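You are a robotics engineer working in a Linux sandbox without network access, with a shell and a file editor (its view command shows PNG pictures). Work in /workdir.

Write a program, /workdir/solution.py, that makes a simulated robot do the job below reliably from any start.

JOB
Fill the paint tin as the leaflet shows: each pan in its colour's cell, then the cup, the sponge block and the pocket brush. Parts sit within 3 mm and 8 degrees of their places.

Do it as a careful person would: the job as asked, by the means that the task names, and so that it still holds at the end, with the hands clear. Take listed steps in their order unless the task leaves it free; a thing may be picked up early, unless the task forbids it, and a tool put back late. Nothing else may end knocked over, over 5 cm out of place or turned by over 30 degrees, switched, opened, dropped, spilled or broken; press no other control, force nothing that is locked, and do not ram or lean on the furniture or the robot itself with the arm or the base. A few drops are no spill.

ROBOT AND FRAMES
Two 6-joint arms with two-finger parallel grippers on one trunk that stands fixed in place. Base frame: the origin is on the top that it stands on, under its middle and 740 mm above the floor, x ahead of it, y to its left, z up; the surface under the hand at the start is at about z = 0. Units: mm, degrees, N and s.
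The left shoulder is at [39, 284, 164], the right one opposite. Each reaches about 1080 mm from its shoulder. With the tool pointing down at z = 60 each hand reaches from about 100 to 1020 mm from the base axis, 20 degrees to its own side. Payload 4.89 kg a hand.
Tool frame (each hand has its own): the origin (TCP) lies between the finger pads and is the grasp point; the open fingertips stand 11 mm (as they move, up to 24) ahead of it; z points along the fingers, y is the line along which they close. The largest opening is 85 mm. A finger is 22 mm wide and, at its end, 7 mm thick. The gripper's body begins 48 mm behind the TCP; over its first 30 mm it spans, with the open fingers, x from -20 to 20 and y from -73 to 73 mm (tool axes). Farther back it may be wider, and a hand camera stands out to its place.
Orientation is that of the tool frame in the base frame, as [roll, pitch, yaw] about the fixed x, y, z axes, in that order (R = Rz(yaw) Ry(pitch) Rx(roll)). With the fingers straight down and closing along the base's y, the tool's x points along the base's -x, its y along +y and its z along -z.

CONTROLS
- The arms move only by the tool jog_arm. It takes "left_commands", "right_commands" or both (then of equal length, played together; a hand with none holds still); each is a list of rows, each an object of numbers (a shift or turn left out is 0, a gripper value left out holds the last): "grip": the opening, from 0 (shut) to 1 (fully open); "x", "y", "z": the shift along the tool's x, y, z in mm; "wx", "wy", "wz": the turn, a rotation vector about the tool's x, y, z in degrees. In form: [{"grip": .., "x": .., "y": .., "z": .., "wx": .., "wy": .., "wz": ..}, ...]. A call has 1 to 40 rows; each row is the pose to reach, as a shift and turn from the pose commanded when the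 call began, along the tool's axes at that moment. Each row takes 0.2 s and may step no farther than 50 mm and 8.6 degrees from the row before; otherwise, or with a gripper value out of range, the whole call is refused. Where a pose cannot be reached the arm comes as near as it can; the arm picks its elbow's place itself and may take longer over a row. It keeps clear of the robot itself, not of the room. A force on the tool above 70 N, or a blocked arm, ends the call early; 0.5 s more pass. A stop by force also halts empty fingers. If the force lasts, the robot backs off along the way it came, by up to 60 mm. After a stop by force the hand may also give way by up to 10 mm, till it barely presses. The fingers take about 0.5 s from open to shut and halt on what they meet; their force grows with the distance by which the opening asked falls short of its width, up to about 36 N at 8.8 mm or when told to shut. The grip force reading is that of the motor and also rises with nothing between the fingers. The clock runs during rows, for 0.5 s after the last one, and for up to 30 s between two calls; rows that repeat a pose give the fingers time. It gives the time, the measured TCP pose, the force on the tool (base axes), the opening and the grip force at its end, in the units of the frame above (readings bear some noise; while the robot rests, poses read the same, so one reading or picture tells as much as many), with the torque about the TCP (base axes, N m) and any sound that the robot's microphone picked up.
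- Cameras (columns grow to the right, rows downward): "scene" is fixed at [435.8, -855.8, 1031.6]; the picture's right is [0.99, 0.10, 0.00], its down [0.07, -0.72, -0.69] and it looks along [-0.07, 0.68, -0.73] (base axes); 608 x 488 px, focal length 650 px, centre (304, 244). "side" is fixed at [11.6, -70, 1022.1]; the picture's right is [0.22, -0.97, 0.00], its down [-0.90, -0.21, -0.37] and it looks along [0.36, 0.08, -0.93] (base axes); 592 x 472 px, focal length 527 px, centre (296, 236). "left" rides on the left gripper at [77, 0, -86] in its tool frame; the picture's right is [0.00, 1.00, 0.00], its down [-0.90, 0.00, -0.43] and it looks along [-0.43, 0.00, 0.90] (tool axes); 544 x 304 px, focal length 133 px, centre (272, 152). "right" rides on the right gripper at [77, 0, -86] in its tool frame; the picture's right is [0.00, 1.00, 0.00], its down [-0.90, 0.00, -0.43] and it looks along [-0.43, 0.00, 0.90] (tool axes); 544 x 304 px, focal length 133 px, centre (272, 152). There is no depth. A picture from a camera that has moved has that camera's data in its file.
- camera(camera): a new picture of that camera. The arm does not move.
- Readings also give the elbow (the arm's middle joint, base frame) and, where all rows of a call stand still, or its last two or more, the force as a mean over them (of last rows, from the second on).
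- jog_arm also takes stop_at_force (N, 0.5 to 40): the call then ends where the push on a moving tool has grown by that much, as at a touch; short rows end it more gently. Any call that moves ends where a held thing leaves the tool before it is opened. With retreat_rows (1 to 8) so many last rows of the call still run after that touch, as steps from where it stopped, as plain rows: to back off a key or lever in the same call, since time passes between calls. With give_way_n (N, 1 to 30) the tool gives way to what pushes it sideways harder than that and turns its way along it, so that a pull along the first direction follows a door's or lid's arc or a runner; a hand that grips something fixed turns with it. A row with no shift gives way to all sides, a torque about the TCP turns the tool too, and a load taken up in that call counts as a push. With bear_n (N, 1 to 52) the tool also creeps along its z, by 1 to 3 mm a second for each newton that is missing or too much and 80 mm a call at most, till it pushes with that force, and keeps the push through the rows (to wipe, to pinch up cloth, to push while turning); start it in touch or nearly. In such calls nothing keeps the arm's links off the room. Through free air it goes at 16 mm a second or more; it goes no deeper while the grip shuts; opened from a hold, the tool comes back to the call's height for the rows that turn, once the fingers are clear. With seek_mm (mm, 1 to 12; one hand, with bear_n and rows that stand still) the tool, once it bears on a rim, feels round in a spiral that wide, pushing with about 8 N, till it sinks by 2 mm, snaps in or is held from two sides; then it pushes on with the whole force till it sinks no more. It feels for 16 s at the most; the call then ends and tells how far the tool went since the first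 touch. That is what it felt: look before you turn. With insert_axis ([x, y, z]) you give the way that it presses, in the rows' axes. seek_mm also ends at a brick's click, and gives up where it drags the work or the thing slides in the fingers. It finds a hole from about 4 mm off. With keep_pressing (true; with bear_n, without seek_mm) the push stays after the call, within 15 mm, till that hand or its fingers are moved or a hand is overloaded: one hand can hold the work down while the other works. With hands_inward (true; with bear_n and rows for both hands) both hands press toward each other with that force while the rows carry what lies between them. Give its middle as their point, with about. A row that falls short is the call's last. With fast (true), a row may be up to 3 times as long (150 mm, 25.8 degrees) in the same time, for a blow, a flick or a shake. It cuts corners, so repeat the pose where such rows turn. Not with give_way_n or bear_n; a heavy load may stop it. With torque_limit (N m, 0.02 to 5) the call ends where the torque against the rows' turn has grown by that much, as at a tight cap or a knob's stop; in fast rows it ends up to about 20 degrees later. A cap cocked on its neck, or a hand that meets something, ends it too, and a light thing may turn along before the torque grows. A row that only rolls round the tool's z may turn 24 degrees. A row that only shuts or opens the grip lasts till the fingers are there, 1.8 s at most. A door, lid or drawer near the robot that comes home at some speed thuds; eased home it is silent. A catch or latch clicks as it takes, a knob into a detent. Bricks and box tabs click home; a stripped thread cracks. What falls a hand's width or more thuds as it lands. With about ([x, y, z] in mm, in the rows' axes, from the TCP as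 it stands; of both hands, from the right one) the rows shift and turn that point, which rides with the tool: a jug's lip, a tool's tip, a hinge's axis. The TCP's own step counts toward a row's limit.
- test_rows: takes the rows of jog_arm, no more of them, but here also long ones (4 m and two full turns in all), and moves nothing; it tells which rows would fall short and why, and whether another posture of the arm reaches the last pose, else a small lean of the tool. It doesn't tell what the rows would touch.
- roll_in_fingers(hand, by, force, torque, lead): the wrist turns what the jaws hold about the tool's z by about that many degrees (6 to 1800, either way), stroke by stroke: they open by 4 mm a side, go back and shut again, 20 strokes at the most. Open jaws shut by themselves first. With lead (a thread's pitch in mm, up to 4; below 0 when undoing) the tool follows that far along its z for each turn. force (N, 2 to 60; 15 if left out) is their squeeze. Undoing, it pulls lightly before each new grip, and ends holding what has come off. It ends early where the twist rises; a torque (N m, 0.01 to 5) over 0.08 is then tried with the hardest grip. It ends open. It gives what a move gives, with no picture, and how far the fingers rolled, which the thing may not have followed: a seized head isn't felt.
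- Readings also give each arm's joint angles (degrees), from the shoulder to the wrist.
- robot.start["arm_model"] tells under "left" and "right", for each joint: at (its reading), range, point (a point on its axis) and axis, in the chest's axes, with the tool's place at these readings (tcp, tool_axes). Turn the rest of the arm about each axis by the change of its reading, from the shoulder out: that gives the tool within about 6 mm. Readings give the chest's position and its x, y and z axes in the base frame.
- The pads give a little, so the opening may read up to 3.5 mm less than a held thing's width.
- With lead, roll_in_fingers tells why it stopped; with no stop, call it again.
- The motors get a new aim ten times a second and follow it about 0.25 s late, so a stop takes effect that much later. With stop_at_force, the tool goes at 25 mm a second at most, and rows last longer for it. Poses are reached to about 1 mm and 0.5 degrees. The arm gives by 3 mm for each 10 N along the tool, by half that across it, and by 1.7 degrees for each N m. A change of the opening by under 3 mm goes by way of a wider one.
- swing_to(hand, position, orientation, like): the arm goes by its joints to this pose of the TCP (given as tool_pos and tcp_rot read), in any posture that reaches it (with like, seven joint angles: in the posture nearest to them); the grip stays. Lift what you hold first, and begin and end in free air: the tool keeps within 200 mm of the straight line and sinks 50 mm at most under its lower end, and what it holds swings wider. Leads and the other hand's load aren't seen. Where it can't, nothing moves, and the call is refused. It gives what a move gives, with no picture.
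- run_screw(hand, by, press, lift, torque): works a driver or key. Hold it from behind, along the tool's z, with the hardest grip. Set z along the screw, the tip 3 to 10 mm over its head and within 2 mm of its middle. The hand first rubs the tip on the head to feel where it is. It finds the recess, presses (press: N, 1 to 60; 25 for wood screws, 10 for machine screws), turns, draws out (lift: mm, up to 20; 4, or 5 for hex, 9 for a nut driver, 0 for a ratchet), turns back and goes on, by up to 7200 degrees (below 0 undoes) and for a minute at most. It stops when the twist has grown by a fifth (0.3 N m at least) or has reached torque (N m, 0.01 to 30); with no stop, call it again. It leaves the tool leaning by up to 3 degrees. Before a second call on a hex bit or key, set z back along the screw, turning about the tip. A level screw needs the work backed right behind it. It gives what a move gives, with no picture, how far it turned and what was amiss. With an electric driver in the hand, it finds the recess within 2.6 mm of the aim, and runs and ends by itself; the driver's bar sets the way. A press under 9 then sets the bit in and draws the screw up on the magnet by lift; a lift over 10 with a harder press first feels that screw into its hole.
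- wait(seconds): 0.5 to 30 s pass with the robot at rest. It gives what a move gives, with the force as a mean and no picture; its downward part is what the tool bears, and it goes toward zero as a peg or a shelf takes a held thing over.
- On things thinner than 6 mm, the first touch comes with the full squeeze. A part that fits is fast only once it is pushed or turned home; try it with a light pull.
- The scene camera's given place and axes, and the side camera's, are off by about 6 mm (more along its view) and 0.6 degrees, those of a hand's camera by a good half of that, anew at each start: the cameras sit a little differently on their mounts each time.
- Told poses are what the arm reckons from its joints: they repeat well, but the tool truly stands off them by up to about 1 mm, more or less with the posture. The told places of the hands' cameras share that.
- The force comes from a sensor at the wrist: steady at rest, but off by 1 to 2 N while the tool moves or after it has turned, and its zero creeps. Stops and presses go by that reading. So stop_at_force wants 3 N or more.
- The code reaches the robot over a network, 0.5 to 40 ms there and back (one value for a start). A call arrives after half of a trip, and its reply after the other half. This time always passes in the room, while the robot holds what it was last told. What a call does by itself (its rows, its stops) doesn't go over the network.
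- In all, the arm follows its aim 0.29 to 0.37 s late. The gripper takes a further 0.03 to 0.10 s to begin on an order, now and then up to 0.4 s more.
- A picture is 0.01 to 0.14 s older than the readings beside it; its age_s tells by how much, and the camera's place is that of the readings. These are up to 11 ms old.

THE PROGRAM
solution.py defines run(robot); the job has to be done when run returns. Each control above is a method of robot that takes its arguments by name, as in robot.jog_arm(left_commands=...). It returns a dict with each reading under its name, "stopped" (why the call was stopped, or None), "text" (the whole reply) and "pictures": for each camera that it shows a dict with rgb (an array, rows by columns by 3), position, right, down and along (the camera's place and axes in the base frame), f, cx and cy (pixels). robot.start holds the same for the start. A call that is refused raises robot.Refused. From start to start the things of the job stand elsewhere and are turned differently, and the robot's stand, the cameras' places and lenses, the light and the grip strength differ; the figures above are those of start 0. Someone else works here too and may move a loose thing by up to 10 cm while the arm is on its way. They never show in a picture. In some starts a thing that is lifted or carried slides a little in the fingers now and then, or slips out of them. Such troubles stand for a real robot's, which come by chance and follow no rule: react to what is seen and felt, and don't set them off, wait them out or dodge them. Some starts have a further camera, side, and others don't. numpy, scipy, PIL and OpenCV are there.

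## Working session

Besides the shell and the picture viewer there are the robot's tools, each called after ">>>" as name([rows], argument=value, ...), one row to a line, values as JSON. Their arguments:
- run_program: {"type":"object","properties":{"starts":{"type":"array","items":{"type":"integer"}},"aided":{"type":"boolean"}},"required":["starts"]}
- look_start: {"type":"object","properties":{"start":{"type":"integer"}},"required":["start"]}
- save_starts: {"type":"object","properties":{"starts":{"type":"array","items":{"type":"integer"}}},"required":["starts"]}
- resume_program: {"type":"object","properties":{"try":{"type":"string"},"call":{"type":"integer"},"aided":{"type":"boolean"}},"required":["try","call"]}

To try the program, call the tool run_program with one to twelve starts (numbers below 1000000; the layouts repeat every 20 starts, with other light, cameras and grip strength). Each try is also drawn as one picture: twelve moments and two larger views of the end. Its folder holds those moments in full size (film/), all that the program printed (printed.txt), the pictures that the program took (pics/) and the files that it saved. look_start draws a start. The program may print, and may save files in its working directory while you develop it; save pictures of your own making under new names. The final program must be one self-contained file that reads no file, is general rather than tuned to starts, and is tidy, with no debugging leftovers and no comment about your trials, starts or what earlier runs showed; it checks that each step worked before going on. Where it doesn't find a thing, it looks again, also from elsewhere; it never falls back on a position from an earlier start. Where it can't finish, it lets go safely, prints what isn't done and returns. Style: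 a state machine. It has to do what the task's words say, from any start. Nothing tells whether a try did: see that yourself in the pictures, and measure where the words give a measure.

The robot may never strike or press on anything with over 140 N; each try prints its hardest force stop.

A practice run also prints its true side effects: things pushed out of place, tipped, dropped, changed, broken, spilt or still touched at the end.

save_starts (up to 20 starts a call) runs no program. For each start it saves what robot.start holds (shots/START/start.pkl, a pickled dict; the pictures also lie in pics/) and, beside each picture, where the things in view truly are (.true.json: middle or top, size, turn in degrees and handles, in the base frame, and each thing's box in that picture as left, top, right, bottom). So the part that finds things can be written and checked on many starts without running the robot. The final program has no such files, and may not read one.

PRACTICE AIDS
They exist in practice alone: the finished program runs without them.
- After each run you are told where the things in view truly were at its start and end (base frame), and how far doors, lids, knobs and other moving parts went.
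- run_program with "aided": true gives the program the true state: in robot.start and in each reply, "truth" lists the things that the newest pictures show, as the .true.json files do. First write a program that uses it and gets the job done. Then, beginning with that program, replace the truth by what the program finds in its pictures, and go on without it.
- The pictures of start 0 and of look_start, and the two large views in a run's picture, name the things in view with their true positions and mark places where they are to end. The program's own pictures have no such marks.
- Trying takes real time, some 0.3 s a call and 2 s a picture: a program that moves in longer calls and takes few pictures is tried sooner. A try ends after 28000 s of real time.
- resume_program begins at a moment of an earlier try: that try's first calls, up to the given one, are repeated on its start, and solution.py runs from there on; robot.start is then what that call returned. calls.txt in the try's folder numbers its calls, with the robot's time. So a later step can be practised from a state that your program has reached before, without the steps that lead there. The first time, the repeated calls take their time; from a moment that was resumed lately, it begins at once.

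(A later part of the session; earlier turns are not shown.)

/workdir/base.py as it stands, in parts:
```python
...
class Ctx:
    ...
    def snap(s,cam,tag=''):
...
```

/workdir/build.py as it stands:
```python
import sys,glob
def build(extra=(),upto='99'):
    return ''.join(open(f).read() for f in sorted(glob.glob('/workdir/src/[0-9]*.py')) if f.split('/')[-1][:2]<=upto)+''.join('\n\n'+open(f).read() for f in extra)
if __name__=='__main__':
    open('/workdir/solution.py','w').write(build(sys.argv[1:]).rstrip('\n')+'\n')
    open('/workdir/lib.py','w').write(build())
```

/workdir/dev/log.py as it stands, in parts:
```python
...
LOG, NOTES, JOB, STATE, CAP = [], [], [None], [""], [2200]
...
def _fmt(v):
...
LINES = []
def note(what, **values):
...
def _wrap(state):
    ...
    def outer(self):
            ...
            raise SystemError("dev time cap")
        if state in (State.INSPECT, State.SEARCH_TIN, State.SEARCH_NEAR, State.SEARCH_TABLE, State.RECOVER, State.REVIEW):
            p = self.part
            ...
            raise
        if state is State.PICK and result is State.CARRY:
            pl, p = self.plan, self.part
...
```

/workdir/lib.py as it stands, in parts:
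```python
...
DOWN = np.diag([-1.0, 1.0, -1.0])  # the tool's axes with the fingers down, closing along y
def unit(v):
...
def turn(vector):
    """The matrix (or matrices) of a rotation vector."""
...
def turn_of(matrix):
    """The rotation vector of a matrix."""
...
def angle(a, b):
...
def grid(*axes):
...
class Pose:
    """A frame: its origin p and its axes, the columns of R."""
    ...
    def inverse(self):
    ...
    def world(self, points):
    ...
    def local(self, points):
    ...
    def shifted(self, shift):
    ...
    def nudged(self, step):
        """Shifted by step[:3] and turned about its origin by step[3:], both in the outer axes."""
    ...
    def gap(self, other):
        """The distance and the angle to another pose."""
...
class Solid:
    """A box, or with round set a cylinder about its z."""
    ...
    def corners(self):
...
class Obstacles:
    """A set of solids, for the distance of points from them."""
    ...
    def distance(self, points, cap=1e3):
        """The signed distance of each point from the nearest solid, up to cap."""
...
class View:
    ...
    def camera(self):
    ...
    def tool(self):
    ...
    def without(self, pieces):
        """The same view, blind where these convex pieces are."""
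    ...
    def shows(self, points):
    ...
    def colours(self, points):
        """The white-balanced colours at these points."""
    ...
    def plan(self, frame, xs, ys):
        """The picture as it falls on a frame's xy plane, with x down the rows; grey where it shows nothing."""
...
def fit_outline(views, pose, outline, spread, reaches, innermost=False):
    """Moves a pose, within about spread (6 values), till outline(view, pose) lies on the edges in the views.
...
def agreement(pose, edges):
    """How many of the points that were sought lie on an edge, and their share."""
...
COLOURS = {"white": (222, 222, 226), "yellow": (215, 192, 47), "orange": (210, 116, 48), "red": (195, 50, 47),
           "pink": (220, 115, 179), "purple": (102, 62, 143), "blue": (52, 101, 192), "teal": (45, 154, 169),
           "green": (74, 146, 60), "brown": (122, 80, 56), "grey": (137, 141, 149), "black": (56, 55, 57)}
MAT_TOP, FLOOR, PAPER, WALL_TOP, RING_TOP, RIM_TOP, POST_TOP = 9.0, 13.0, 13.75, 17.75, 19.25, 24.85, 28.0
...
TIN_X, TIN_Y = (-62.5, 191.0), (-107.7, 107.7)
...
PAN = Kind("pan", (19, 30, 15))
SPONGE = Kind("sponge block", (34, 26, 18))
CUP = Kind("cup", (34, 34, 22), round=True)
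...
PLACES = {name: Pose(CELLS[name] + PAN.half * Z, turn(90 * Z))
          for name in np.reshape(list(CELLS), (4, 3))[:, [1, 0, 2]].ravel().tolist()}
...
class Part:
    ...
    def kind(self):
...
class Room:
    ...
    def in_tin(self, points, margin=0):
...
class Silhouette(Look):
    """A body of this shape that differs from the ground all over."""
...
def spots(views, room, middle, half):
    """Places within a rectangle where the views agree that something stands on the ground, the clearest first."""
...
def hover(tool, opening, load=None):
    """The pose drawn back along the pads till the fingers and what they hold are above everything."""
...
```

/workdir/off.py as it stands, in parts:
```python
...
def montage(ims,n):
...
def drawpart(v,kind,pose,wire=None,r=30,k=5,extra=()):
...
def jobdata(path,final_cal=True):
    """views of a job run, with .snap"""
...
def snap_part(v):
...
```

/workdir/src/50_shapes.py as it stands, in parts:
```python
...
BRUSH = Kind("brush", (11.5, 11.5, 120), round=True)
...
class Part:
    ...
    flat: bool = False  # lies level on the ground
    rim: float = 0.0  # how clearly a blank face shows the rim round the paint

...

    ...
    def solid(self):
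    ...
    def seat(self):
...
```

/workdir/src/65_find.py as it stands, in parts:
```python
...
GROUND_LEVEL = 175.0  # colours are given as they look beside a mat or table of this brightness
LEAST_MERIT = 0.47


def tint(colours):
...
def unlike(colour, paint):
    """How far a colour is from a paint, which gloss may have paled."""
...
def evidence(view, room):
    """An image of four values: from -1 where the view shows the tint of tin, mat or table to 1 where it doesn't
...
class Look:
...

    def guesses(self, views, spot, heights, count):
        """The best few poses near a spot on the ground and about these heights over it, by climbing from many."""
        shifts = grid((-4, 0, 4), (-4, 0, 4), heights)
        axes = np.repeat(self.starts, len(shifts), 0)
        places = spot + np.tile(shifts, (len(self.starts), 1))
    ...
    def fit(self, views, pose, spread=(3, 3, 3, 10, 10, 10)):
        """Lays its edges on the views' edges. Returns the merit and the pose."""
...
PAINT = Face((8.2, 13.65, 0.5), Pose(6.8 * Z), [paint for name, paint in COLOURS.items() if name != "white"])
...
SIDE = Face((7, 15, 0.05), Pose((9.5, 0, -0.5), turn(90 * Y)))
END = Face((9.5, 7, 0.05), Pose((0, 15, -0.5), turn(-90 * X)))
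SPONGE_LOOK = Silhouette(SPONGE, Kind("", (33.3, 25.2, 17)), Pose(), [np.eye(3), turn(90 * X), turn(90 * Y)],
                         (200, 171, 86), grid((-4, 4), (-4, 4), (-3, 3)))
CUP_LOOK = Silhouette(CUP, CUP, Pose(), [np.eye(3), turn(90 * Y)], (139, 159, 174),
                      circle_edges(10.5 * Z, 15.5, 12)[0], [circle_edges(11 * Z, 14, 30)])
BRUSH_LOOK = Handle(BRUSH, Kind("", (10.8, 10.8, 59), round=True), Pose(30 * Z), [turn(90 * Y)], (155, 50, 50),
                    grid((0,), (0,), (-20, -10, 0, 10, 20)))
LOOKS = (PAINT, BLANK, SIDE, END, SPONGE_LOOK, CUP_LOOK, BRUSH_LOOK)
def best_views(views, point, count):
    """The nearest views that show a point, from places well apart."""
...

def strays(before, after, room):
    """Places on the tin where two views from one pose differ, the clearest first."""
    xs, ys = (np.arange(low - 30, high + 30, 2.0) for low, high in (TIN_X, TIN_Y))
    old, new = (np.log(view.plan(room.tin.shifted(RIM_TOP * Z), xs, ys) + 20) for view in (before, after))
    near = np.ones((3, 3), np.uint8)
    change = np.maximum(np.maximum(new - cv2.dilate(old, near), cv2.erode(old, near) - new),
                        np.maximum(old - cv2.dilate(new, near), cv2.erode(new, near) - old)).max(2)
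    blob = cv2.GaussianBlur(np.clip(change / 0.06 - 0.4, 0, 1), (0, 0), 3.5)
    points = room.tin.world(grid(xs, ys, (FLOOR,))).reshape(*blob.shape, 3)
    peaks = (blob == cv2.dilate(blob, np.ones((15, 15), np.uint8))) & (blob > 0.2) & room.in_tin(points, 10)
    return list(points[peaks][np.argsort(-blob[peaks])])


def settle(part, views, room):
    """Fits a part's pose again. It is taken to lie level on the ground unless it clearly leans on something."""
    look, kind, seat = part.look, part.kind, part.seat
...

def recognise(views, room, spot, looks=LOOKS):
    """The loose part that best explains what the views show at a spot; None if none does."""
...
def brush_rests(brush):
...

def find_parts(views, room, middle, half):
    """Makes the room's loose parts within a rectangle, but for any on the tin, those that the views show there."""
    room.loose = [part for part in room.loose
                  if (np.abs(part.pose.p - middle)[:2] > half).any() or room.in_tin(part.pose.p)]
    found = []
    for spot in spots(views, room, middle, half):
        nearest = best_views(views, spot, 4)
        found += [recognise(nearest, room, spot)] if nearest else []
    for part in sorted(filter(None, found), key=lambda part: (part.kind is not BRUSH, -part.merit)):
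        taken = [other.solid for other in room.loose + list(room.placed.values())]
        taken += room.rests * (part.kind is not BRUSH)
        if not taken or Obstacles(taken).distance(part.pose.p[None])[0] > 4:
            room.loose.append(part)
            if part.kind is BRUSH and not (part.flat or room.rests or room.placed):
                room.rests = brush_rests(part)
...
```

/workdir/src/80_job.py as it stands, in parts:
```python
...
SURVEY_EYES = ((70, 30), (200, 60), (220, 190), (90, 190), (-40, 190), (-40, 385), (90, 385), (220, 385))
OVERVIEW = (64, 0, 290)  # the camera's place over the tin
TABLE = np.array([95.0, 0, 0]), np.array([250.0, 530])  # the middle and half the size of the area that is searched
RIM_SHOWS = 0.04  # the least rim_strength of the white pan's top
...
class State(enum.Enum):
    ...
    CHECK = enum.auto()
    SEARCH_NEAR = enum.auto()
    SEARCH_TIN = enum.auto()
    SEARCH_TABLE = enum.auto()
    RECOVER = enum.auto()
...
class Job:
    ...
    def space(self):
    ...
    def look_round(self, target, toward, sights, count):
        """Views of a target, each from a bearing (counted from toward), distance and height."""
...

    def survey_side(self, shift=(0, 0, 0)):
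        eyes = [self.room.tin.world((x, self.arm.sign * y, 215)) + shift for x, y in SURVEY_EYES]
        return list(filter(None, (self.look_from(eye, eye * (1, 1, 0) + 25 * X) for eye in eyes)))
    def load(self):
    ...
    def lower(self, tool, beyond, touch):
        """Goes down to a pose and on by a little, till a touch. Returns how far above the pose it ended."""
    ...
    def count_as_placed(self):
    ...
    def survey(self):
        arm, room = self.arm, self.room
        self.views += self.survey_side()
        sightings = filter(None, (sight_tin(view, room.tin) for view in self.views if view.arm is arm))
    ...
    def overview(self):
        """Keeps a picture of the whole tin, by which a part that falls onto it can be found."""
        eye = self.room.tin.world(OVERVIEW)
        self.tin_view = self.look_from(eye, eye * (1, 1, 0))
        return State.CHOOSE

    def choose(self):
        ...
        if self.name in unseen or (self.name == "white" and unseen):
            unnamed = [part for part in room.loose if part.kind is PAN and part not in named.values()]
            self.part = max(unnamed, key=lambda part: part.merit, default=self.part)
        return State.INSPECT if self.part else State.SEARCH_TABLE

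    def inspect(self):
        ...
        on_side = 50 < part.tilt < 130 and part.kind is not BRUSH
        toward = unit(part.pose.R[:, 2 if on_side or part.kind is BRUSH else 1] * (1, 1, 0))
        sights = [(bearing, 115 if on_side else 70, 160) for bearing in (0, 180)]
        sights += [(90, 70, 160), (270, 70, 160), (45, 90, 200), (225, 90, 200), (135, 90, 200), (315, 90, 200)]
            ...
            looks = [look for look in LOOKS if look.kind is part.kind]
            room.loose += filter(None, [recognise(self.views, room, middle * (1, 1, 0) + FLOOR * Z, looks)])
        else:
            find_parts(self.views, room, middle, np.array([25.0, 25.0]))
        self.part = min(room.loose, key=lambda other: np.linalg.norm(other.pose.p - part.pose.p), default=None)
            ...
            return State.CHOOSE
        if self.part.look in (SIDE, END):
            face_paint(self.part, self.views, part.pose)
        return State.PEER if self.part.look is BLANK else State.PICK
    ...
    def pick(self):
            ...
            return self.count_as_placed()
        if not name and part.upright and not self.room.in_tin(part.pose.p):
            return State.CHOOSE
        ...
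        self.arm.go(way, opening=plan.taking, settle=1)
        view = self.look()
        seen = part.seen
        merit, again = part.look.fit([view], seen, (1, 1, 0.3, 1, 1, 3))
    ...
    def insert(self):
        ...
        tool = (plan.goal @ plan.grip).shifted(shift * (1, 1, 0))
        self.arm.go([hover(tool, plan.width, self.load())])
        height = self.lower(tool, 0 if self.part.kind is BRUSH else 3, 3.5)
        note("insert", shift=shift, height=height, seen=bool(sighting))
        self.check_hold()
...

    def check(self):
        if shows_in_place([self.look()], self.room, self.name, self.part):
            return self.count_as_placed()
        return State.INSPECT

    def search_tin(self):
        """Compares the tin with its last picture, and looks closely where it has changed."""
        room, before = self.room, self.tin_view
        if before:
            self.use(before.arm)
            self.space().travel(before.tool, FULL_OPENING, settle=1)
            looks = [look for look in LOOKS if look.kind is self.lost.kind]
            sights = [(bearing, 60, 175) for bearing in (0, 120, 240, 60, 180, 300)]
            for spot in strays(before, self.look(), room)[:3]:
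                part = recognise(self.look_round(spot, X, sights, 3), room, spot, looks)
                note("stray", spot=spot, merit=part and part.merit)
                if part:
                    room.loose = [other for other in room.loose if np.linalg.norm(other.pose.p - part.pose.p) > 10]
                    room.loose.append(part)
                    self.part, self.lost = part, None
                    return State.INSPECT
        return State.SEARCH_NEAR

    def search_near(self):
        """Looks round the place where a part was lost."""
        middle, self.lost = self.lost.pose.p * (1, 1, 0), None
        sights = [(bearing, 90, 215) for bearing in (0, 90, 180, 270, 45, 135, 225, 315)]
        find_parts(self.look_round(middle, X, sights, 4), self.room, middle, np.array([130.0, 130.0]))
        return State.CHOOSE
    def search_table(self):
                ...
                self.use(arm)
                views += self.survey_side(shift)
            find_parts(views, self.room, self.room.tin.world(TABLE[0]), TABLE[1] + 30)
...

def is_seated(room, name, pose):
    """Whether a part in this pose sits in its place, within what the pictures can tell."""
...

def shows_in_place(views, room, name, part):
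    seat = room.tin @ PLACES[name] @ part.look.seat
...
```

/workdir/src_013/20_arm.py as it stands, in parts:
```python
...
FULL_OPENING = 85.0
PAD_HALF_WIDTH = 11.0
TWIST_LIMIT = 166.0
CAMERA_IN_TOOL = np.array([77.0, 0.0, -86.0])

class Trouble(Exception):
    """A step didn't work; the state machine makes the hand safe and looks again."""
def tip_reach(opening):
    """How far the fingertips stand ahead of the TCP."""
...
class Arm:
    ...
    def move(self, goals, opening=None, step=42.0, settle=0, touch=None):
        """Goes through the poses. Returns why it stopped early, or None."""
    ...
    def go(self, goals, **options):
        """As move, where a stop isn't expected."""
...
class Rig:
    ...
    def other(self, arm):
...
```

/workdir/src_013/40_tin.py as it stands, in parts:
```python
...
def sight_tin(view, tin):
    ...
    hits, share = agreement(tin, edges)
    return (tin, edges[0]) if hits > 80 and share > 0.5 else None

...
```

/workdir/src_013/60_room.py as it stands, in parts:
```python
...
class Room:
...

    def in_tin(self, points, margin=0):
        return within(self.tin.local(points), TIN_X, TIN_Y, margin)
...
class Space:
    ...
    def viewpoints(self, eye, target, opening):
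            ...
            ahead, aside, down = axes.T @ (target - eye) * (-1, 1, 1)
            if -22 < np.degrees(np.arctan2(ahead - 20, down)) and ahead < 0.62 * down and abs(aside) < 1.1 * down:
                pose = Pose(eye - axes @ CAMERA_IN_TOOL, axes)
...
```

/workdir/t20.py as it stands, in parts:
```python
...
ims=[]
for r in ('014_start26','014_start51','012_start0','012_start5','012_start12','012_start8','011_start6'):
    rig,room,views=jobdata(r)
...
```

View /workdir/v/a.png

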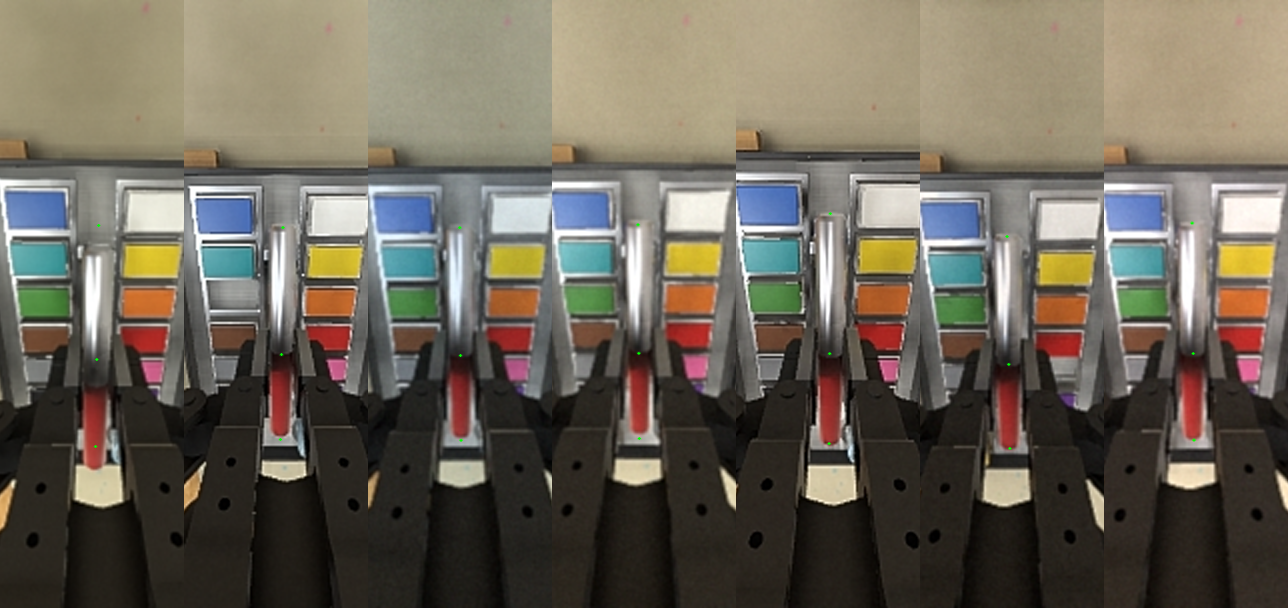

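```bash
cd /workdir; cat > t21.py <<'E'
from off import *
import sys
for r in sys.argv[1:]:
    rig,room,views=jobdata(r); print(r,room.tin.p.round(2),turn_of(room.tin.R).round(2))
    last=None
    for v in views:
        for n,t in v.truth.items():
            if 'tin' in n and 'lid' not in n:
                if (t['centre'],t['yaw'])!=last: print('   true',v.index,n,t['centre'],t['yaw']); last=(t['centre'],t['yaw'])
    for v in views:
        if v.tag in('insert',):
            g=Pose(*v.snap['grip'][:2]); p=snap_part(v); name=v.snap['name']
            hidden=[Solid(v.tool@g.inverse(),p.kind.half+3)]+[Solid(room.tin@PLACES[n],(PAN if n in COLOURS else CUP if n=='cup' else SPONGE).half) for n in v.snap['placed']]
            w=v.without([s.corners() for s in hidden])
            tin,edges=fit_outline([w],room.tin,tin_edges,(1.5,1.5,0.7,0.15,0.15,0.4),(2.5,2,1.5,1.2,1)); h,sh=agreement(tin,edges)
            goal=room.tin@PLACES[name]; t=[t for n,t in views[v.index+1].truth.items() if name.split()[0] in n]
            print(f"{v.index:4d} {name[:6]:6s} {v.arm.side[0]} yaw{np.degrees(np.arctan2(v.tool.R[1,0],v.tool.R[0,0])):5.0f} shift",((tin@PLACES[name]).p-goal.p).round(1),h,round(sh,2),'true',t and (t[0]['centre']-goal.p).round(1))
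E
python3 t21.py 014_start26 014_start51; python3 -c "
from off import *
rig,room,views=jobdata('014_start26'); print([ (n,t) for n,t in views[31].truth.items() if 'tin' in n])"
```

```text
014_start26 [290.95 100.31   0.  ] [0.   0.   0.03]
   true 9 paint tin [291.0, 100.0, 19.0] -90.0
   true 45 paint tin [290.0, 100.0, 19.0] -90.0
   true 127 paint tin [290.0, 101.0, 19.0] -90.0
   true 155 paint tin [289.0, 101.0, 19.0] -90.0
   true 201 paint tin [291.0, 101.0, 19.0] -90.0
  44 yellow l yaw  180 shift [-0.  -0.2 -0. ] 253 0.92 true [-1.  -0.1  0.5]
  55 white  r yaw  -90 shift [-1.  -0.  -0.3] 459 0.96 true [-1.  -0.1  0.5]
  62 orange r yaw  -90 shift [-0.6  0.1 -0.2] 470 0.95 true [-0.  -0.1  0.5]
  88 pink   l yaw -180 shift [-0.9 -0.  -0. ] 205 0.94 true [-1.1 -0.1  0.5]
 119 red    l yaw   90 shift [-0.9  0.2 -0.2] 406 0.94 true [-1.  -0.1  0.5]
 126 purple l yaw   90 shift [-1.2 -0.1 -0. ] 446 0.98 true [-1.1  0.9  0.5]
 133 teal   l yaw  180 shift [-1.2  1.5 -0.3] 135 0.85 true [-1.1  1.   0.5]
 140 blue   r yaw  -90 shift [-0.9  1.2 -0.2] 383 0.96 true [-1.   2.   0.5]
 147 green  r yaw  -90 shift [-1.   1.3 -0.1] 444 0.95 true [-1.1  1.   0.5]
 154 grey   r yaw  180 shift [-0.7  0.9 -0.4] 86 0.97 true [-2.1  2.   0.5]
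 170 brown  l yaw   90 shift [-1.9  1.1 -0.4] 379 0.97 true [-2.1  1.   0.5]
 177 black  l yaw   90 shift [-1.9  1.3 -0.4] 373 0.97 true [-2.1  1.   0.5]
 193 cup    l yaw   90 shift [-1.8  1.3 -0.1] 345 0.97 true [-2.5  0.8 -0. ]
 200 sponge r yaw  -90 shift [-1.3  1.1 -0.2] 132 1.0 true [-0.2  0.7 -0. ]
 207 brush  l yaw   90 shift [-0.7  1.4 -0.2] 311 1.0 true [ 0.1 -6.3 -0. ]
014_start51 [290.15  99.78   0.  ] [ 0.    0.   -0.03]
   true 9 paint tin [291.0, 100.0, 19.0] -90.0
   true 42 paint tin [291.0, 99.0, 19.0] -90.0
   true 98 paint tin [290.0, 100.0, 19.0] -90.0
   true 277 paint tin [291.0, 101.0, 19.0] -90.0
  30 yellow l yaw  180 shift [0.2 0.1 0.1] 222 0.89 true [0.7 0.5 0.5]
  41 white  r yaw  -90 shift [ 0.   0.1 -0.1] 459 0.95 true [ 0.7 -0.5  0.5]
  48 orange r yaw  -90 shift [ 0.1 -0.5 -0. ] 472 0.95 true [0.7 0.5 0.5]
  55 pink   r yaw -180 shift [ 0.  -0.9  0. ] 189 0.89 true [ 1.8 -0.5  0.5]
  62 red    l yaw   90 shift [ 0.2 -0.7 -0.4] 391 0.97 true [ 0.7 -0.5  0.5]
  74 purple l yaw   90 shift [ 0.3 -0.9 -0.4] 461 0.99 true [1.8 0.5 0.5]
  81 teal   l yaw -180 shift [ 0.2 -0.8 -0.1] 123 0.88 true [0.7 0.5 0.5]
  97 blue   l yaw   90 shift [-0.4 -0.5  0.3] 196 0.94 true [-0.3  0.5  0.5]
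 225 grey   l yaw  180 shift [-0.3  0.4  0.1] 73 0.9 true [-0.3 -0.5  0.5]
 232 brown  l yaw   90 shift [-0.8 -0.5 -0.2] 374 0.97 true [-0.3  0.5  0.5]
 253 black  l yaw   90 shift [-0.9 -0.6 -0.3] 401 0.99 true [-0.3  0.5  0.5]
 269 cup    l yaw   90 shift [-0.7 -0.4 -0.1] 357 0.98 true [0.3 0.3 0. ]
 276 sponge r yaw  -90 shift [-0.5 -0.1 -0.3] 133 0.99 true [-0.3  1.2  0. ]
 283 brush  l yaw   90 shift [-0.5  0.5 -0.4] 306 0.99 true [0.8 1.2 0. ]
[('paint tin', {'name': 'paint tin', 'centre': [291.0, 100.0, 19.0], 'size': [216.0, 126.0, 19.0], 'yaw': -90.0, 'tilt': 0, 'foot_top_z': [9.0, 28.0]})]
```

```bash
cd /workdir; python3 - <<'E'
def sub(f,a,b,n=1):
    s=open(f).read(); assert s.count(a)>=1,(f,a); open(f,'w').write(s.replace(a,b,n))
f='src/65_find.py'
s=open(f).read(); i=s.index('def strays('); j=s.index('def settle(')
s=s[:i]+'''def strays(before, after, room):
    """Places on the tin where two views from one pose differ, the clearest first."""
    xs, ys = (np.arange(low - 30, high + 30, 1.5) for low, high in (TIN_X, TIN_Y))
    points = room.tin.world(grid(xs, ys, (FLOOR,))).reshape(len(xs), len(ys), 3)
    shown = before.shows(points + 12 * Z) & after.shows(points + 12 * Z)
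    old, new = (cv2.GaussianBlur(view.colours(points + 12 * Z) * shown[..., None], (0, 0), 2.2)
                for view in (before, after))
    change = np.abs(np.log((new + 20) / (old + 20))).max(2)
    blob = cv2.GaussianBlur(np.minimum(change, 0.2), (0, 0), 5)
    peaks = (blob == cv2.dilate(blob, np.ones((25, 25), np.uint8))) & (blob > LEAST_CHANGE) & room.in_tin(points, 10)
    return list(points[peaks][np.argsort(-blob[peaks])]), np.sort(blob[peaks])[::-1]


'''+s[j:]
s=s.replace("LEAST_MERIT = 0.47\n","LEAST_MERIT = 0.47\nLEAST_CHANGE = 0.03\n")
open(f,'w').write(s)
E
python3 build.py dev/log.py; cat > t18.py <<'E'
from off import *
for r in ('014_start26','014_start51'):
    rig,room,views=jobdata(r); before=None; prev=None
    for v in views:
        if v.tag=='overview': before=v
        if v.tag=='search_tin' and v.camera.p[2]>260:
            t=[t for n,t in v.truth.items() if v.snap['name'].split()[0] in n][0]
            S,b=strays(before,v,room)
            print(r[9:],v.index,v.snap['name'],t['tilt'],[(round(float(x),3),(s-t['centre'])[:2].round().tolist()) for s,x in zip(S,b)][:3])
E
python3 t18.py
```

```text
26 31 yellow 27 [(0.196, [7.0, -0.0]), (0.057, [-145.0, -182.0]), (0.035, [-125.0, 4.0])]
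26 70 pink 90 [(0.166, [-5.0, -0.0]), (0.121, [-53.0, -99.0]), (0.108, [-18.0, -122.0])]
26 101 red 180 [(0.143, [17.0, -5.0]), (0.136, [-5.0, 4.0]), (0.078, [88.0, -100.0])]
26 162 brown 0 [(0.197, [0.0, 1.0]), (0.075, [-78.0, 112.0]), (0.071, [6.0, 92.0])]
26 185 cup 0 [(0.199, [1.0, -1.0]), (0.101, [-119.0, -37.0]), (0.098, [-122.0, 32.0])]
51 89 blue 0 [(0.189, [1.0, 2.0]), (0.065, [-55.0, -28.0]), (0.063, [-121.0, 61.0])]
51 105 green 0 [(0.059, [157.0, -14.0]), (0.056, [190.0, -169.0]), (0.046, [277.0, -175.0])]
51 116 green 0 [(0.07, [190.0, -170.0]), (0.069, [276.0, -176.0]), (0.067, [318.0, -168.0])]
51 123 green 0 [(0.119, [184.0, -122.0]), (0.099, [172.0, -44.0]), (0.093, [177.0, -74.0])]
51 183 grey 119 [(0.134, [1.0, -0.0]), (0.122, [49.0, -39.0]), (0.085, [64.0, 57.0])]
51 196 grey 119 [(0.135, [12.0, -0.0]), (0.053, [63.0, -39.0]), (0.048, [120.0, -110.0])]
51 245 black 0 [(0.187, [1.0, -1.0]), (0.134, [-114.0, -42.0]), (0.106, [31.0, -132.0])]
51 261 cup 180 [(0.192, [11.0, -3.0]), (0.118, [-55.0, -79.0]), (0.106, [-64.0, 26.0])]
```

```bash
cd /workdir; python3 - <<'E'
def sub(f,a,b,n=1):
    s=open(f).read(); assert s.count(a)>=1,(f,a); open(f,'w').write(s.replace(a,b,n))
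f='src/65_find.py'
sub(f,'''    old, new = (cv2.GaussianBlur(view.colours(points + 12 * Z) * shown[..., None], (0, 0), 2.2)
                for view in (before, after))
    change = np.abs(np.log((new + 20) / (old + 20))).max(2)
    blob = cv2.GaussianBlur(np.minimum(change, 0.2), (0, 0), 5)
''','''    old, new = (np.log(cv2.GaussianBlur(view.colours(points + 12 * Z) * shown[..., None], (0, 0), P[0]) + 20)
                for view in (before, after))
    edginess = cv2.GaussianBlur(np.hypot(*np.gradient(old, axis=(0, 1))), (0, 0), P[1])
    change = (np.abs(new - old) - P[2] * edginess).max(2)
    blob = cv2.GaussianBlur(np.clip(change, 0, 0.2), (0, 0), P[3])
''')
E
python3 build.py dev/log.py; cat > t18.py <<'E'
from off import *
C=[]
for r in ('014_start26','014_start51'):
    rig,room,views=jobdata(r); before=None; prev=None
    for v in views:
        if v.tag=='overview': before=v
        if v.tag=='search_tin' and v.camera.p[2]>260:
            t=[t for n,t in v.truth.items() if v.snap['name'].split()[0] in n][0]
            C.append((before,v,room,t))
lib.LEAST_CHANGE=0.002
for P in itertools.product((1.5,2.2,3),(1.5,),(0.5,1,1.6),(6,)):
    lib.P=P; good=[];bad=[];err=[]
    for before,v,room,t in C:
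        S,b=strays(before,v,room); d=np.array([np.linalg.norm((s-t['centre'])[:2]) for s in S])
        if len(d) and (d<28).any(): good.append(b[d<28][0]); err.append(d[d<28][0])
        bad.append(b[d>=28].max(initial=0) if len(d) else 0)
    print(P,np.sort(good).round(3)[:4],np.sort(bad).round(3)[-4:],np.sort(err).round()[-4:])
E
python3 t18.py
```

```text
(1.5, 1.5, 0.5, 6) [0.113 0.123 0.127 0.141] [0.08  0.084 0.087 0.099] [ 6.  6. 10. 15.]
(1.5, 1.5, 1, 6) [0.106 0.115 0.118 0.13 ] [0.067 0.067 0.078 0.087] [ 6.  7. 11. 16.]
(1.5, 1.5, 1.6, 6) [0.098 0.107 0.109 0.117] [0.049 0.053 0.073 0.076] [ 7.  8. 11. 16.]
(2.2, 1.5, 0.5, 6) [0.115 0.116 0.123 0.141] [0.081 0.093 0.093 0.11 ] [ 8.  9. 10. 16.]
(2.2, 1.5, 1, 6) [0.109 0.109 0.118 0.131] [0.076 0.078 0.079 0.099] [ 8.  9. 11. 16.]
(2.2, 1.5, 1.6, 6) [0.101 0.103 0.111 0.119] [0.06  0.064 0.077 0.086] [ 8.  9. 13. 17.]
(3, 1.5, 0.5, 6) [0.101 0.112 0.118 0.144] [0.092 0.092 0.096 0.115] [ 8. 10. 11. 18.]
(3, 1.5, 1, 6) [0.094 0.105 0.114 0.134] [0.078 0.079 0.083 0.103] [ 8. 10. 11. 18.]
(3, 1.5, 1.6, 6) [0.087 0.098 0.109 0.122] [0.064 0.07  0.077 0.09 ] [ 8. 10. 13. 18.]
```

```bash
cd /workdir; cat > ed.py <<'E'
def sub(f,a,b,n=1):
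    f='/workdir/'+f; s=open(f).read(); assert s.count(a)>=1,(f,a); open(f,'w').write(s.replace(a,b,n))
def between(f,a,b,new):
    f='/workdir/'+f; s=open(f).read(); i=s.index(a); j=s.index(b,i+1) if b else len(s); open(f,'w').write(s[:i]+new+s[j:])
E
python3 - <<'E'
from ed import *
f='src/65_find.py'
sub(f,"(0, 0), P[0]) + 20)","(0, 0), 1.5) + 20)"); sub(f,"P[1])","1.5)"); sub(f,"P[2] *","1.6 *"); sub(f,"P[3])","6)")
sub(f,"LEAST_CHANGE = 0.03","LEAST_CHANGE = 0.055")
sub(f,", np.sort(blob[peaks])[::-1]\n","\n")
between(f,"    def guesses(","        axes = np.repeat",'''    def guesses(self, views, spot, shifts, count):
        """The best few poses on the ground at these shifts from a spot, by climbing from many starts."""
''')
between(f,"def recognise(","    settle(part, views, room)\n    return part",'''def recognise(views, room, spot, looks=LOOKS, known=None):
    """The loose part that best explains what the views show at a spot, where a known one may be; or None."""
    parts = []
    on_tin = room.in_tin(spot, 10)
    taken = Obstacles(room.furniture() + [part.solid for part in room.placed.values()])
    for look in looks:
        aside = (-12, -6, 0, 6, 12) if on_tin or look.kind is BRUSH else (-4, 0, 4)
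        heights = (0, 5, 10, 15) if on_tin else (0, 8) if look.kind is BRUSH else (0,)
        guesses = look.guesses(views, spot, grid(aside, aside, heights), 6 if len(heights) > 1 else 2)
        if known and known.look is look:
            guesses.append(known.seen)
        for guess in guesses:
            merit, pose = look.fit(views, guess)
            colour = look.colour(views, room, pose)
            merit -= 2 * max(min(unlike(colour, paint) for paint in look.paints) - 0.1, 0)
            pose = pose @ look.seat.inverse()
            if taken.distance(pose.p[None])[0] > 2 and pose.p[2] > room.ground(pose.p) - 4 * (not on_tin):
                parts.append(Part(look, pose, colour, merit))
    part = max(parts, key=lambda part: part.merit, default=None)
    if not part or part.merit < LEAST_MERIT + on_tin * (0.1 if part.kind is PAN else -0.1):
        return None
''')
sub(f,'''def find_parts(views, room, middle, half):''','''def find_parts(views, room, middle, half, known=None):''')
sub(f,"found += [recognise(nearest, room, spot)] if nearest else []","found += [recognise(nearest, room, spot, known=known)] if nearest else []")
sub('src/50_shapes.py',"    rim: float = 0.0","    inspected: bool = False\n    rim: float = 0.0")
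sub('src/40_tin.py',"hits > 80 and share > 0.5","hits > 60 and share > 0.5")
sub('src/60_room.py','''    def in_tin(self''','''    def follow_tin(self, view, hidden):
        """The tin has some play between its stops: takes its pose from a view, in which a solid hides some of it."""
        solids = [hidden] + [part.solid for part in self.placed.values()]
        sighting = sight_tin(view.without([solid.corners() for solid in solids]), self.tin)
        if sighting:
            seen = sighting[0]
            self.tin = self.tin.nudged(np.r_[seen.p - self.tin.p, turn_of(seen.R @ self.tin.R.T)] * (1, 1, 0, 0, 0, 0.5))
            for name, part in self.placed.items():
                part.pose = self.tin @ PLACES[name]

    def in_tin(self''')
f='src/80_job.py'
sub(f,"OVERVIEW = (64, 0, 290)  # the camera's place over the tin\n","SEARCH_EYES = SURVEY_EYES + ((90, 480), (-120, 90), (-120, -70))\nOVERVIEW = (64, 0, 205), -47 * X  # the tool's place over the tin, and its shift in its own axes\n")
sub(f,'''    def survey_side(self, shift=(0, 0, 0)):
        eyes = [self.room.tin.world((x, self.arm.sign * y, 215)) + shift for x, y in SURVEY_EYES]''','''    def survey_side(self, places, shift=(0, 0, 0)):
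        eyes = [self.room.tin.world((x, self.arm.sign * y, 215)) + shift for x, y in places]''')
sub(f,"self.survey_side()","self.survey_side(SURVEY_EYES)"); sub(f,"self.survey_side(shift)","self.survey_side(SEARCH_EYES, shift)")
between(f,"        eye = self.room.tin.world(OVERVIEW)","        return State.CHOOSE",'''        poses = [self.room.tin @ Pose(OVERVIEW[0], turn(yaw * Z) @ DOWN) @ Pose(OVERVIEW[1]) for yaw in (0, 90, -90)]
        self.tin_view = None
        for pose in sorted(poses, key=lambda pose: pose.gap(self.arm.aim)[1]):
            way = self.space().way_to(pose, FULL_OPENING)
            if way:
                self.arm.go(way, opening=FULL_OPENING, settle=2)
                self.tin_view = self.look()
                break
''')
sub(f,"self.space().travel(before.tool, FULL_OPENING, settle=1)","self.space().travel(before.tool, FULL_OPENING, settle=2)")
sub(f,'''            unnamed = [part for part in room.loose if part.kind is PAN and part not in named.values()]
''','''            unnamed = [part for part in room.loose if part.kind is PAN and part not in named.values()
                       and not (part.inspected and part.upright and not part.rim)]
''')
sub(f,"middle * (1, 1, 0) + FLOOR * Z, looks)])","middle * (1, 1, 0) + FLOOR * Z, looks, part)])")
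sub(f,"find_parts(self.views, room, middle, np.array([25.0, 25.0]))","find_parts(self.views, room, middle, np.array([25.0, 25.0]), part)")
sub(f,'''        if self.part.look in (SIDE, END):
''','''        self.part.inspected = True
        if self.part.look in (SIDE, END):
''')
between(f,"        view = self.look()\n        hidden = [Solid(self.part.pose","        self.arm.go([hover(tool, plan.width, self.load())])",'''        goal = room.tin.inverse() @ plan.goal
        before = room.tin.p
        room.follow_tin(self.look(), Solid(self.part.pose, self.part.kind.half + 3))
        tool = room.tin @ goal @ plan.grip
''')
sub(f,'note("insert", shift=shift, height=height, seen=bool(sighting))','note("insert", shift=room.tin.p - before, height=height, seen=before is not room.tin.p)')
between(f,"    def check(self):","    def search_tin(",'''    def check(self):
        """The brush has no stop along its length, so it is measured from three sides."""
        view = self.look()
        self.room.follow_tin(view, Solid(self.part.pose, self.part.kind.half + 3))
        if self.part.kind is not BRUSH and shows_in_place([view], self.room, self.name, self.part):
            return self.count_as_placed()
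        return State.INSPECT

    def nudge(self):
        """Pushes the brush along its cradles to its place, with the back of a shut finger."""
        place = self.room.tin @ PLACES[BRUSH.name]
        off = place.local(self.part.pose.p)[2]
        out = np.sign(off) * place.R[:, 2]
        end = place.p + (BRUSH.half[2] + FINGER_THICKNESS) * out + (tip_reach(0) - 0.5) * Z
        for side in (1, -1):
            tool = Pose(end, np.column_stack([np.cross(Z, side * out), side * out, -Z]))
            start = tool.shifted((abs(off) + 3) * out)
            way = self.space().way_to(hover(start, 0), 0)
            if way:
                self.arm.go(way, opening=0, settle=3)
                if self.lower(start, 0, 4) > 1.5 or self.arm.move([tool], step=2, touch=5, settle=2):
                    raise Trouble("the finger met something")
                self.arm.go([tool.shifted(3 * out), hover(tool.shifted(3 * out), 0)], step=10)
                self.part.pose = place
                return State.INSPECT
        raise Trouble("no clear way to the brush's end")

''')
sub(f,'''        if not name and part.upright and not''','''        if name == BRUSH.name and is_seated(self.room, name, part.pose, along=20):
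            return State.NUDGE
        if not name and part.upright and not''')
sub(f,"    SEARCH_NEAR = enum.auto()\n    SEARCH_TIN = enum.auto()\n","    NUDGE = enum.auto()\n    SEARCH_TIN = enum.auto()\n    SEARCH_NEAR = enum.auto()\n")
between(f,"def is_seated(","def shows_in_place(",'''def is_seated(room, name, pose, along=1.8):
    """Whether a part in this pose sits in its place, within what the pictures can tell. along is the shift that is
    allowed along the brush."""
    off = (room.tin @ PLACES[name]).inverse() @ pose
    askew = 0 if name in (CUP.name, BRUSH.name) else angle(off.R[:, 0], X)
    return (np.linalg.norm(off.p[:2]) < 2.5 and abs(off.p[2]) < (along if name == BRUSH.name else 2.5)
            and angle(off.R[:, 2], Z) < 7 and min(askew, 180 - askew) < 7)


''')
sub('src/20_arm.py',"PAD_HALF_WIDTH = 11.0\n","PAD_HALF_WIDTH = 11.0\nFINGER_THICKNESS = 7.2\n")
between(f,"            for spot in strays(","        return State.SEARCH_NEAR",'''            found = []
            for spot in strays(before, self.look(), room)[:3]:
                if not any(part.merit > 0.75 for part in found):
                    found += filter(None, [recognise(self.look_round(spot, X, sights, 3), room, spot, looks)])
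                    note("stray", spot=spot, merit=[part.merit for part in found])
            if found:
                self.part, self.lost = max(found, key=lambda part: part.merit), None
                room.loose = [other for other in room.loose if other.pose.gap(self.part.pose)[0] > 10] + [self.part]
                return State.INSPECT
''')
sub('dev/log.py',"State.RECOVER, State.REVIEW)","State.RECOVER, State.REVIEW, State.NUDGE)")
sub('dev/log.py',"""        if state is State.PICK and""","""        if state is State.INSPECT and result is not State.CHOOSE:
            t = min(LOG[-1]["truth"] or [None], key=lambda t: t and np.linalg.norm(self.part.pose.p - t["centre"]))
            if t: LINES.append(f"  [{len(LOG) - 1}] inspected look{LOOKS.index(self.part.look)} m={self.part.merit:.2f} true {t['name'][:6]} d={_fmt((t['centre'] - self.part.pose.p).round(1))} tilt={t['tilt']}/{self.part.tilt:.0f}")
        if state is State.PICK and""")
E
python3 build.py dev/log.py; cat > t22.py <<'E'
from off import *
# re-run INSPECT of the brush, with and without the prior
for r in ('014_start26','014_start51','012_start0','012_start5','012_start12','012_start8','011_start6'):
    rig,room,views=jobdata(r)
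    ins=[v for v in views if v.tag=='inspect' and v.snap['name']=='brush']
    for k in range(0,min(len(ins),6),3):
        vs=ins[k:k+3]; p=snap_part(vs[0]); t=[t for n,t in vs[0].truth.items() if 'brush' in n][0]
        room.placed={n:Part(PAINT if n in COLOURS else CUP_LOOK if n=='cup' else SPONGE_LOOK,room.tin@PLACES[n],0,1) for n in vs[0].snap['placed']}
        room.rests=brush_rests(snap_part(ins[0]))
        for v in vs: v.evidence=evidence(v,room)
        out=[]
        for known in (None,p):
            t0=time.time(); room.loose=[]; middle=p.pose.world(p.look.seat.p)
            if room.in_tin(middle,10): room.loose=[recognise(vs,room,middle*(1,1,0)+FLOOR*Z,[BRUSH_LOOK],known)]
            else: find_parts(vs,room,middle,np.array([25.,25]),known)
            out.append([(LOOKS.index(q.look),round(float(q.merit),2),(t['centre']-q.pose.p).round(1).tolist()) for q in room.loose])
        print(r,k,out,round(time.time()-t0,1))
E
python3 t22.py
```

```text
014_start26 0 [[(6, 0.94, [-0.0, 0.2, -0.4])], [(6, 0.95, [-0.0, 0.2, -0.4])]] 0.3
014_start26 3 [[(6, 0.78, [0.9, -0.2, -0.5])], [(6, 0.78, [0.9, -0.2, -0.5])]] 0.2
014_start51 0 [[(6, 0.96, [0.7, 0.5, -0.9])], [(6, 0.96, [0.7, 0.5, -0.9])]] 0.5
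012_start0 0 [[(6, 0.95, [0.2, -1.2, -0.5])], [(6, 0.95, [0.2, -1.2, -0.5])]] 0.5
012_start5 0 [[(6, 0.91, [1.1, 0.8, -0.7])], [(6, 0.91, [1.1, 0.8, -0.7])]] 0.5
012_start12 0 [[(6, 1.03, [-2.6, -1.4, 4.3])], [(6, 1.03, [-2.6, -1.4, 4.3])]] 0.2
012_start8 0 [[(6, 0.96, [0.9, -0.1, -0.1])], [(6, 0.96, [0.9, -0.1, -0.1])]] 0.5
011_start6 0 [[(6, 0.94, [-0.2, 0.1, -0.4])], [(6, 0.94, [-0.2, 0.1, -0.4])]] 0.5
```

```bash
cd /workdir; cat > t19.py <<'E'
from off import *
rig,room,views=jobdata('012_start12')
vs=[v for v in views if v.tag=='inspect' and v.snap['name']=='brush'][:3]
t=[t for n,t in vs[0].truth.items() if 'brush' in n][0]; print(t, [v.camera.p.round() for v in vs])
p=snap_part(vs[0]); room.rests=brush_rests(p); print(p.pose.p, room.ground(p.pose.p), room.tin.local(p.pose.p))
for v in vs: v.evidence=evidence(v,room)
m,pose=p.look.fit(vs,p.seen); print(round(m,2),(pose@p.seat.inverse()).p.round(1),pose.R[:,2].round(3))
ims=[drawpart(v,None,pose,p.look.wire,r=55,k=3) for v in vs]
p.pose=pose@p.seat.inverse(); settle(p,vs,room); print(p.pose.p,p.flat,p.pose.R[:,2])
ims+=[drawpart(v,None,p.seen,p.look.wire,r=55,k=3) for v in vs]
save('a',montage(ims,3))
E
python3 t19.py
```

```text
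{'name': 'pocket brush', 'centre': [340.0, 309.0, 23.0], 'size': [12.0, 12.0, 120.0], 'yaw': 90.0, 'tilt': 90, 'foot_top_z': [16.0, 30.0]} [array([443., 314., 156.]), array([304., 314., 155.]), array([375., 382., 156.])]
[339.51894633 310.2114148   23.20709682] 9.0 [ 99.27748908 308.95642805  23.20709682]
0.88 [339.7 310.4  23.3] [ 1.    -0.002 -0.014]
[339.7735783  310.50171127  22.76550862] False [ 0.99999691 -0.00248547 -0.00000717]
```

View /workdir/v/a.png

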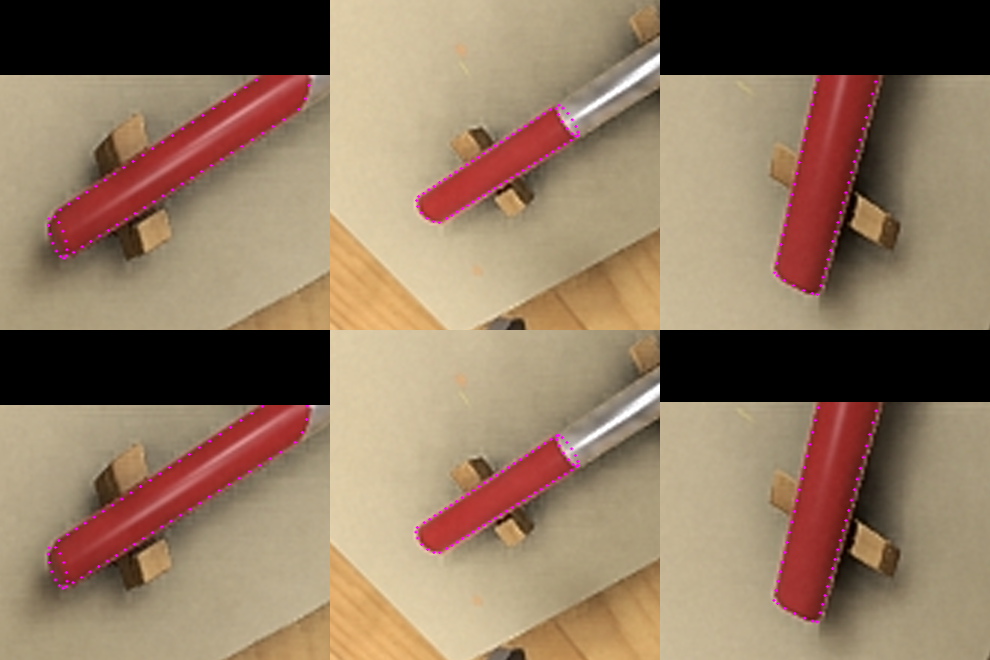

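```bash
cd /workdir; cat >> t19.py <<'E'
p=snap_part(vs[0]); middle=p.pose.world(p.look.seat.p); L=BRUSH_LOOK
for spot in spots(vs,room,middle,np.array([25.,25])):
    for g in L.guesses(vs,spot,grid((-12,-6,0,6,12),(-12,-6,0,6,12),(0,8)),6)+[p.seen]:
        pose,edges=fit_outline(vs,g,L.wire.outline,(3,3,3,10,10,10),(2.5,2,2,1.5,1.5))
        print(spot.round(),(pose@L.seat.inverse()).p.round(1),pose.R[:,2].round(2),Silhouette.merit(L,vs,pose.p[None],pose.R[None]).round(2),L.merit(vs,pose.p[None],pose.R[None]).round(2),np.round(agreement(pose,edges),2))
E
python3 t19.py | tail -8
```

```text
[339.7735783  310.50171127  22.76550862] False [ 0.99999691 -0.00248547 -0.00000717]
[357. 311.   9.] [340.4 310.4  20.8] [ 1. -0.  0.] [0.81] [0.93] [136.     0.79]
[357. 311.   9.] [340.3 310.4  20.9] [1. 0. 0.] [0.82] [0.93] [132.     0.77]
[357. 311.   9.] [339.7 310.5  23.1] [ 1.   -0.   -0.01] [0.81] [0.92] [135.    0.8]
[357. 311.   9.] [399.9 310.2  22.2] [-1.    0.    0.01] [0.81] [0.73] [146.     0.85]
[357. 311.   9.] [400.  310.3  22.1] [-1.    0.    0.03] [0.82] [0.74] [137.     0.81]
[357. 311.   9.] [400.  310.2  22. ] [-1.    0.02  0.05] [0.83] [0.75] [118.    0.7]
[357. 311.   9.] [339.7 310.4  23.3] [ 1.   -0.   -0.01] [0.81] [0.92] [143.     0.85]
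```

```bash
cd /workdir; python3 - <<'E'
from ed import *
f='src/65_find.py'
sub(f,"        nearest = best_views(views, spot, 4)\n","        nearest = views if known else best_views(views, spot, 4)\n")
sub(f,'''    """Makes the room's loose parts within a rectangle, but for any on the tin, those that the views show there."""''','''    """Makes the room's loose parts within a rectangle, but for any on the tin, those that the views show there.
    known is the part at which all of them were aimed, if there is one."""''')
sub('src/60_room.py',"if -22 < np.degrees(np.arctan2(ahead - 20, down)) and ahead < 0.62 * down and abs(aside) < 1.1 * down:","if max(20 - 0.4 * down, -0.17 * down) < ahead < 0.62 * down and abs(aside) < 1.1 * down:")
f='src/80_job.py'
sub(f,'''        toward = unit(part.pose.R[:, 2 if on_side or part.kind is BRUSH else 1] * (1, 1, 0))
''','''        toward = unit(part.pose.R[:, 2 if on_side else 1] * (1, 1, 0))
''')
E
python3 build.py dev/log.py; python3 t22.py; python3 - <<'E'
from off import *
rig,room,views=jobdata('014_start26')
for v in views[200:215]:
    if v.snap['name']=='brush': print(v.tag,np.round(v.snap['part'][2],2).tolist())
print(PLACES['brush'].R.round(2))
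E
```

```text
014_start26 0 [[(6, 0.94, [-0.0, 0.2, -0.4])], [(6, 0.91, [0.1, 0.1, -0.1])]] 0.5
014_start26 3 [[(6, 0.78, [0.9, -0.2, -0.5])], [(6, 0.78, [0.9, -0.2, -0.5])]] 0.2
014_start51 0 [[(6, 0.96, [0.7, 0.5, -0.9])], [(6, 0.96, [0.7, 0.5, -0.9])]] 0.5
012_start0 0 [[(6, 0.95, [0.2, -1.2, -0.5])], [(6, 0.95, [0.2, -1.2, -0.5])]] 0.5
012_start5 0 [[(6, 0.91, [1.1, 0.8, -0.7])], [(6, 0.91, [1.1, 0.8, -0.7])]] 0.5
012_start12 0 [[(6, 1.03, [-2.6, -1.4, 4.3])], [(6, 0.88, [0.2, -1.5, 0.2])]] 0.5
012_start8 0 [[(6, 0.96, [0.9, -0.1, -0.1])], [(6, 0.96, [0.9, -0.1, -0.1])]] 0.5
011_start6 0 [[(6, 0.94, [-0.2, 0.1, -0.4])], [(6, 0.94, [-0.2, 0.1, -0.4])]] 0.5
inspect [[-0.0, -0.0, 1.0], [0.0, 1.0, 0.0], [-1.0, 0.0, -0.0]]
inspect [[-0.0, -0.0, 1.0], [0.0, 1.0, 0.0], [-1.0, 0.0, -0.0]]
inspect [[-0.0, -0.0, 1.0], [0.0, 1.0, 0.0], [-1.0, 0.0, -0.0]]
pick [[0.0, 0.01, 1.0], [0.0, 1.0, -0.01], [-1.0, 0.0, 0.0]]
insert [[0.0, 1.0, 0.0], [0.0, 0.0, -1.0], [-1.0, 0.0, -0.0]]
check [[0.0, 1.0, 0.0], [0.0, 0.0, -1.0], [-1.0, 0.0, -0.0]]
inspect [[0.0, 1.0, 0.0], [0.0, 0.0, -1.0], [-1.0, 0.0, -0.0]]
inspect [[0.0, 1.0, 0.0], [0.0, 0.0, -1.0], [-1.0, 0.0, -0.0]]
inspect [[0.0, 1.0, 0.0], [0.0, 0.0, -1.0], [-1.0, 0.0, -0.0]]
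inspect [[0.0, 1.0, 0.01], [0.0, 0.01, -1.0], [-1.0, 0.0, -0.0]]
inspect [[0.0, 1.0, 0.01], [0.0, 0.01, -1.0], [-1.0, 0.0, -0.0]]
inspect [[0.0, 1.0, 0.01], [0.0, 0.01, -1.0], [-1.0, 0.0, -0.0]]
[[ 0.  1.  0.]
 [-0.  0. -1.]
 [-1.  0.  0.]]
```

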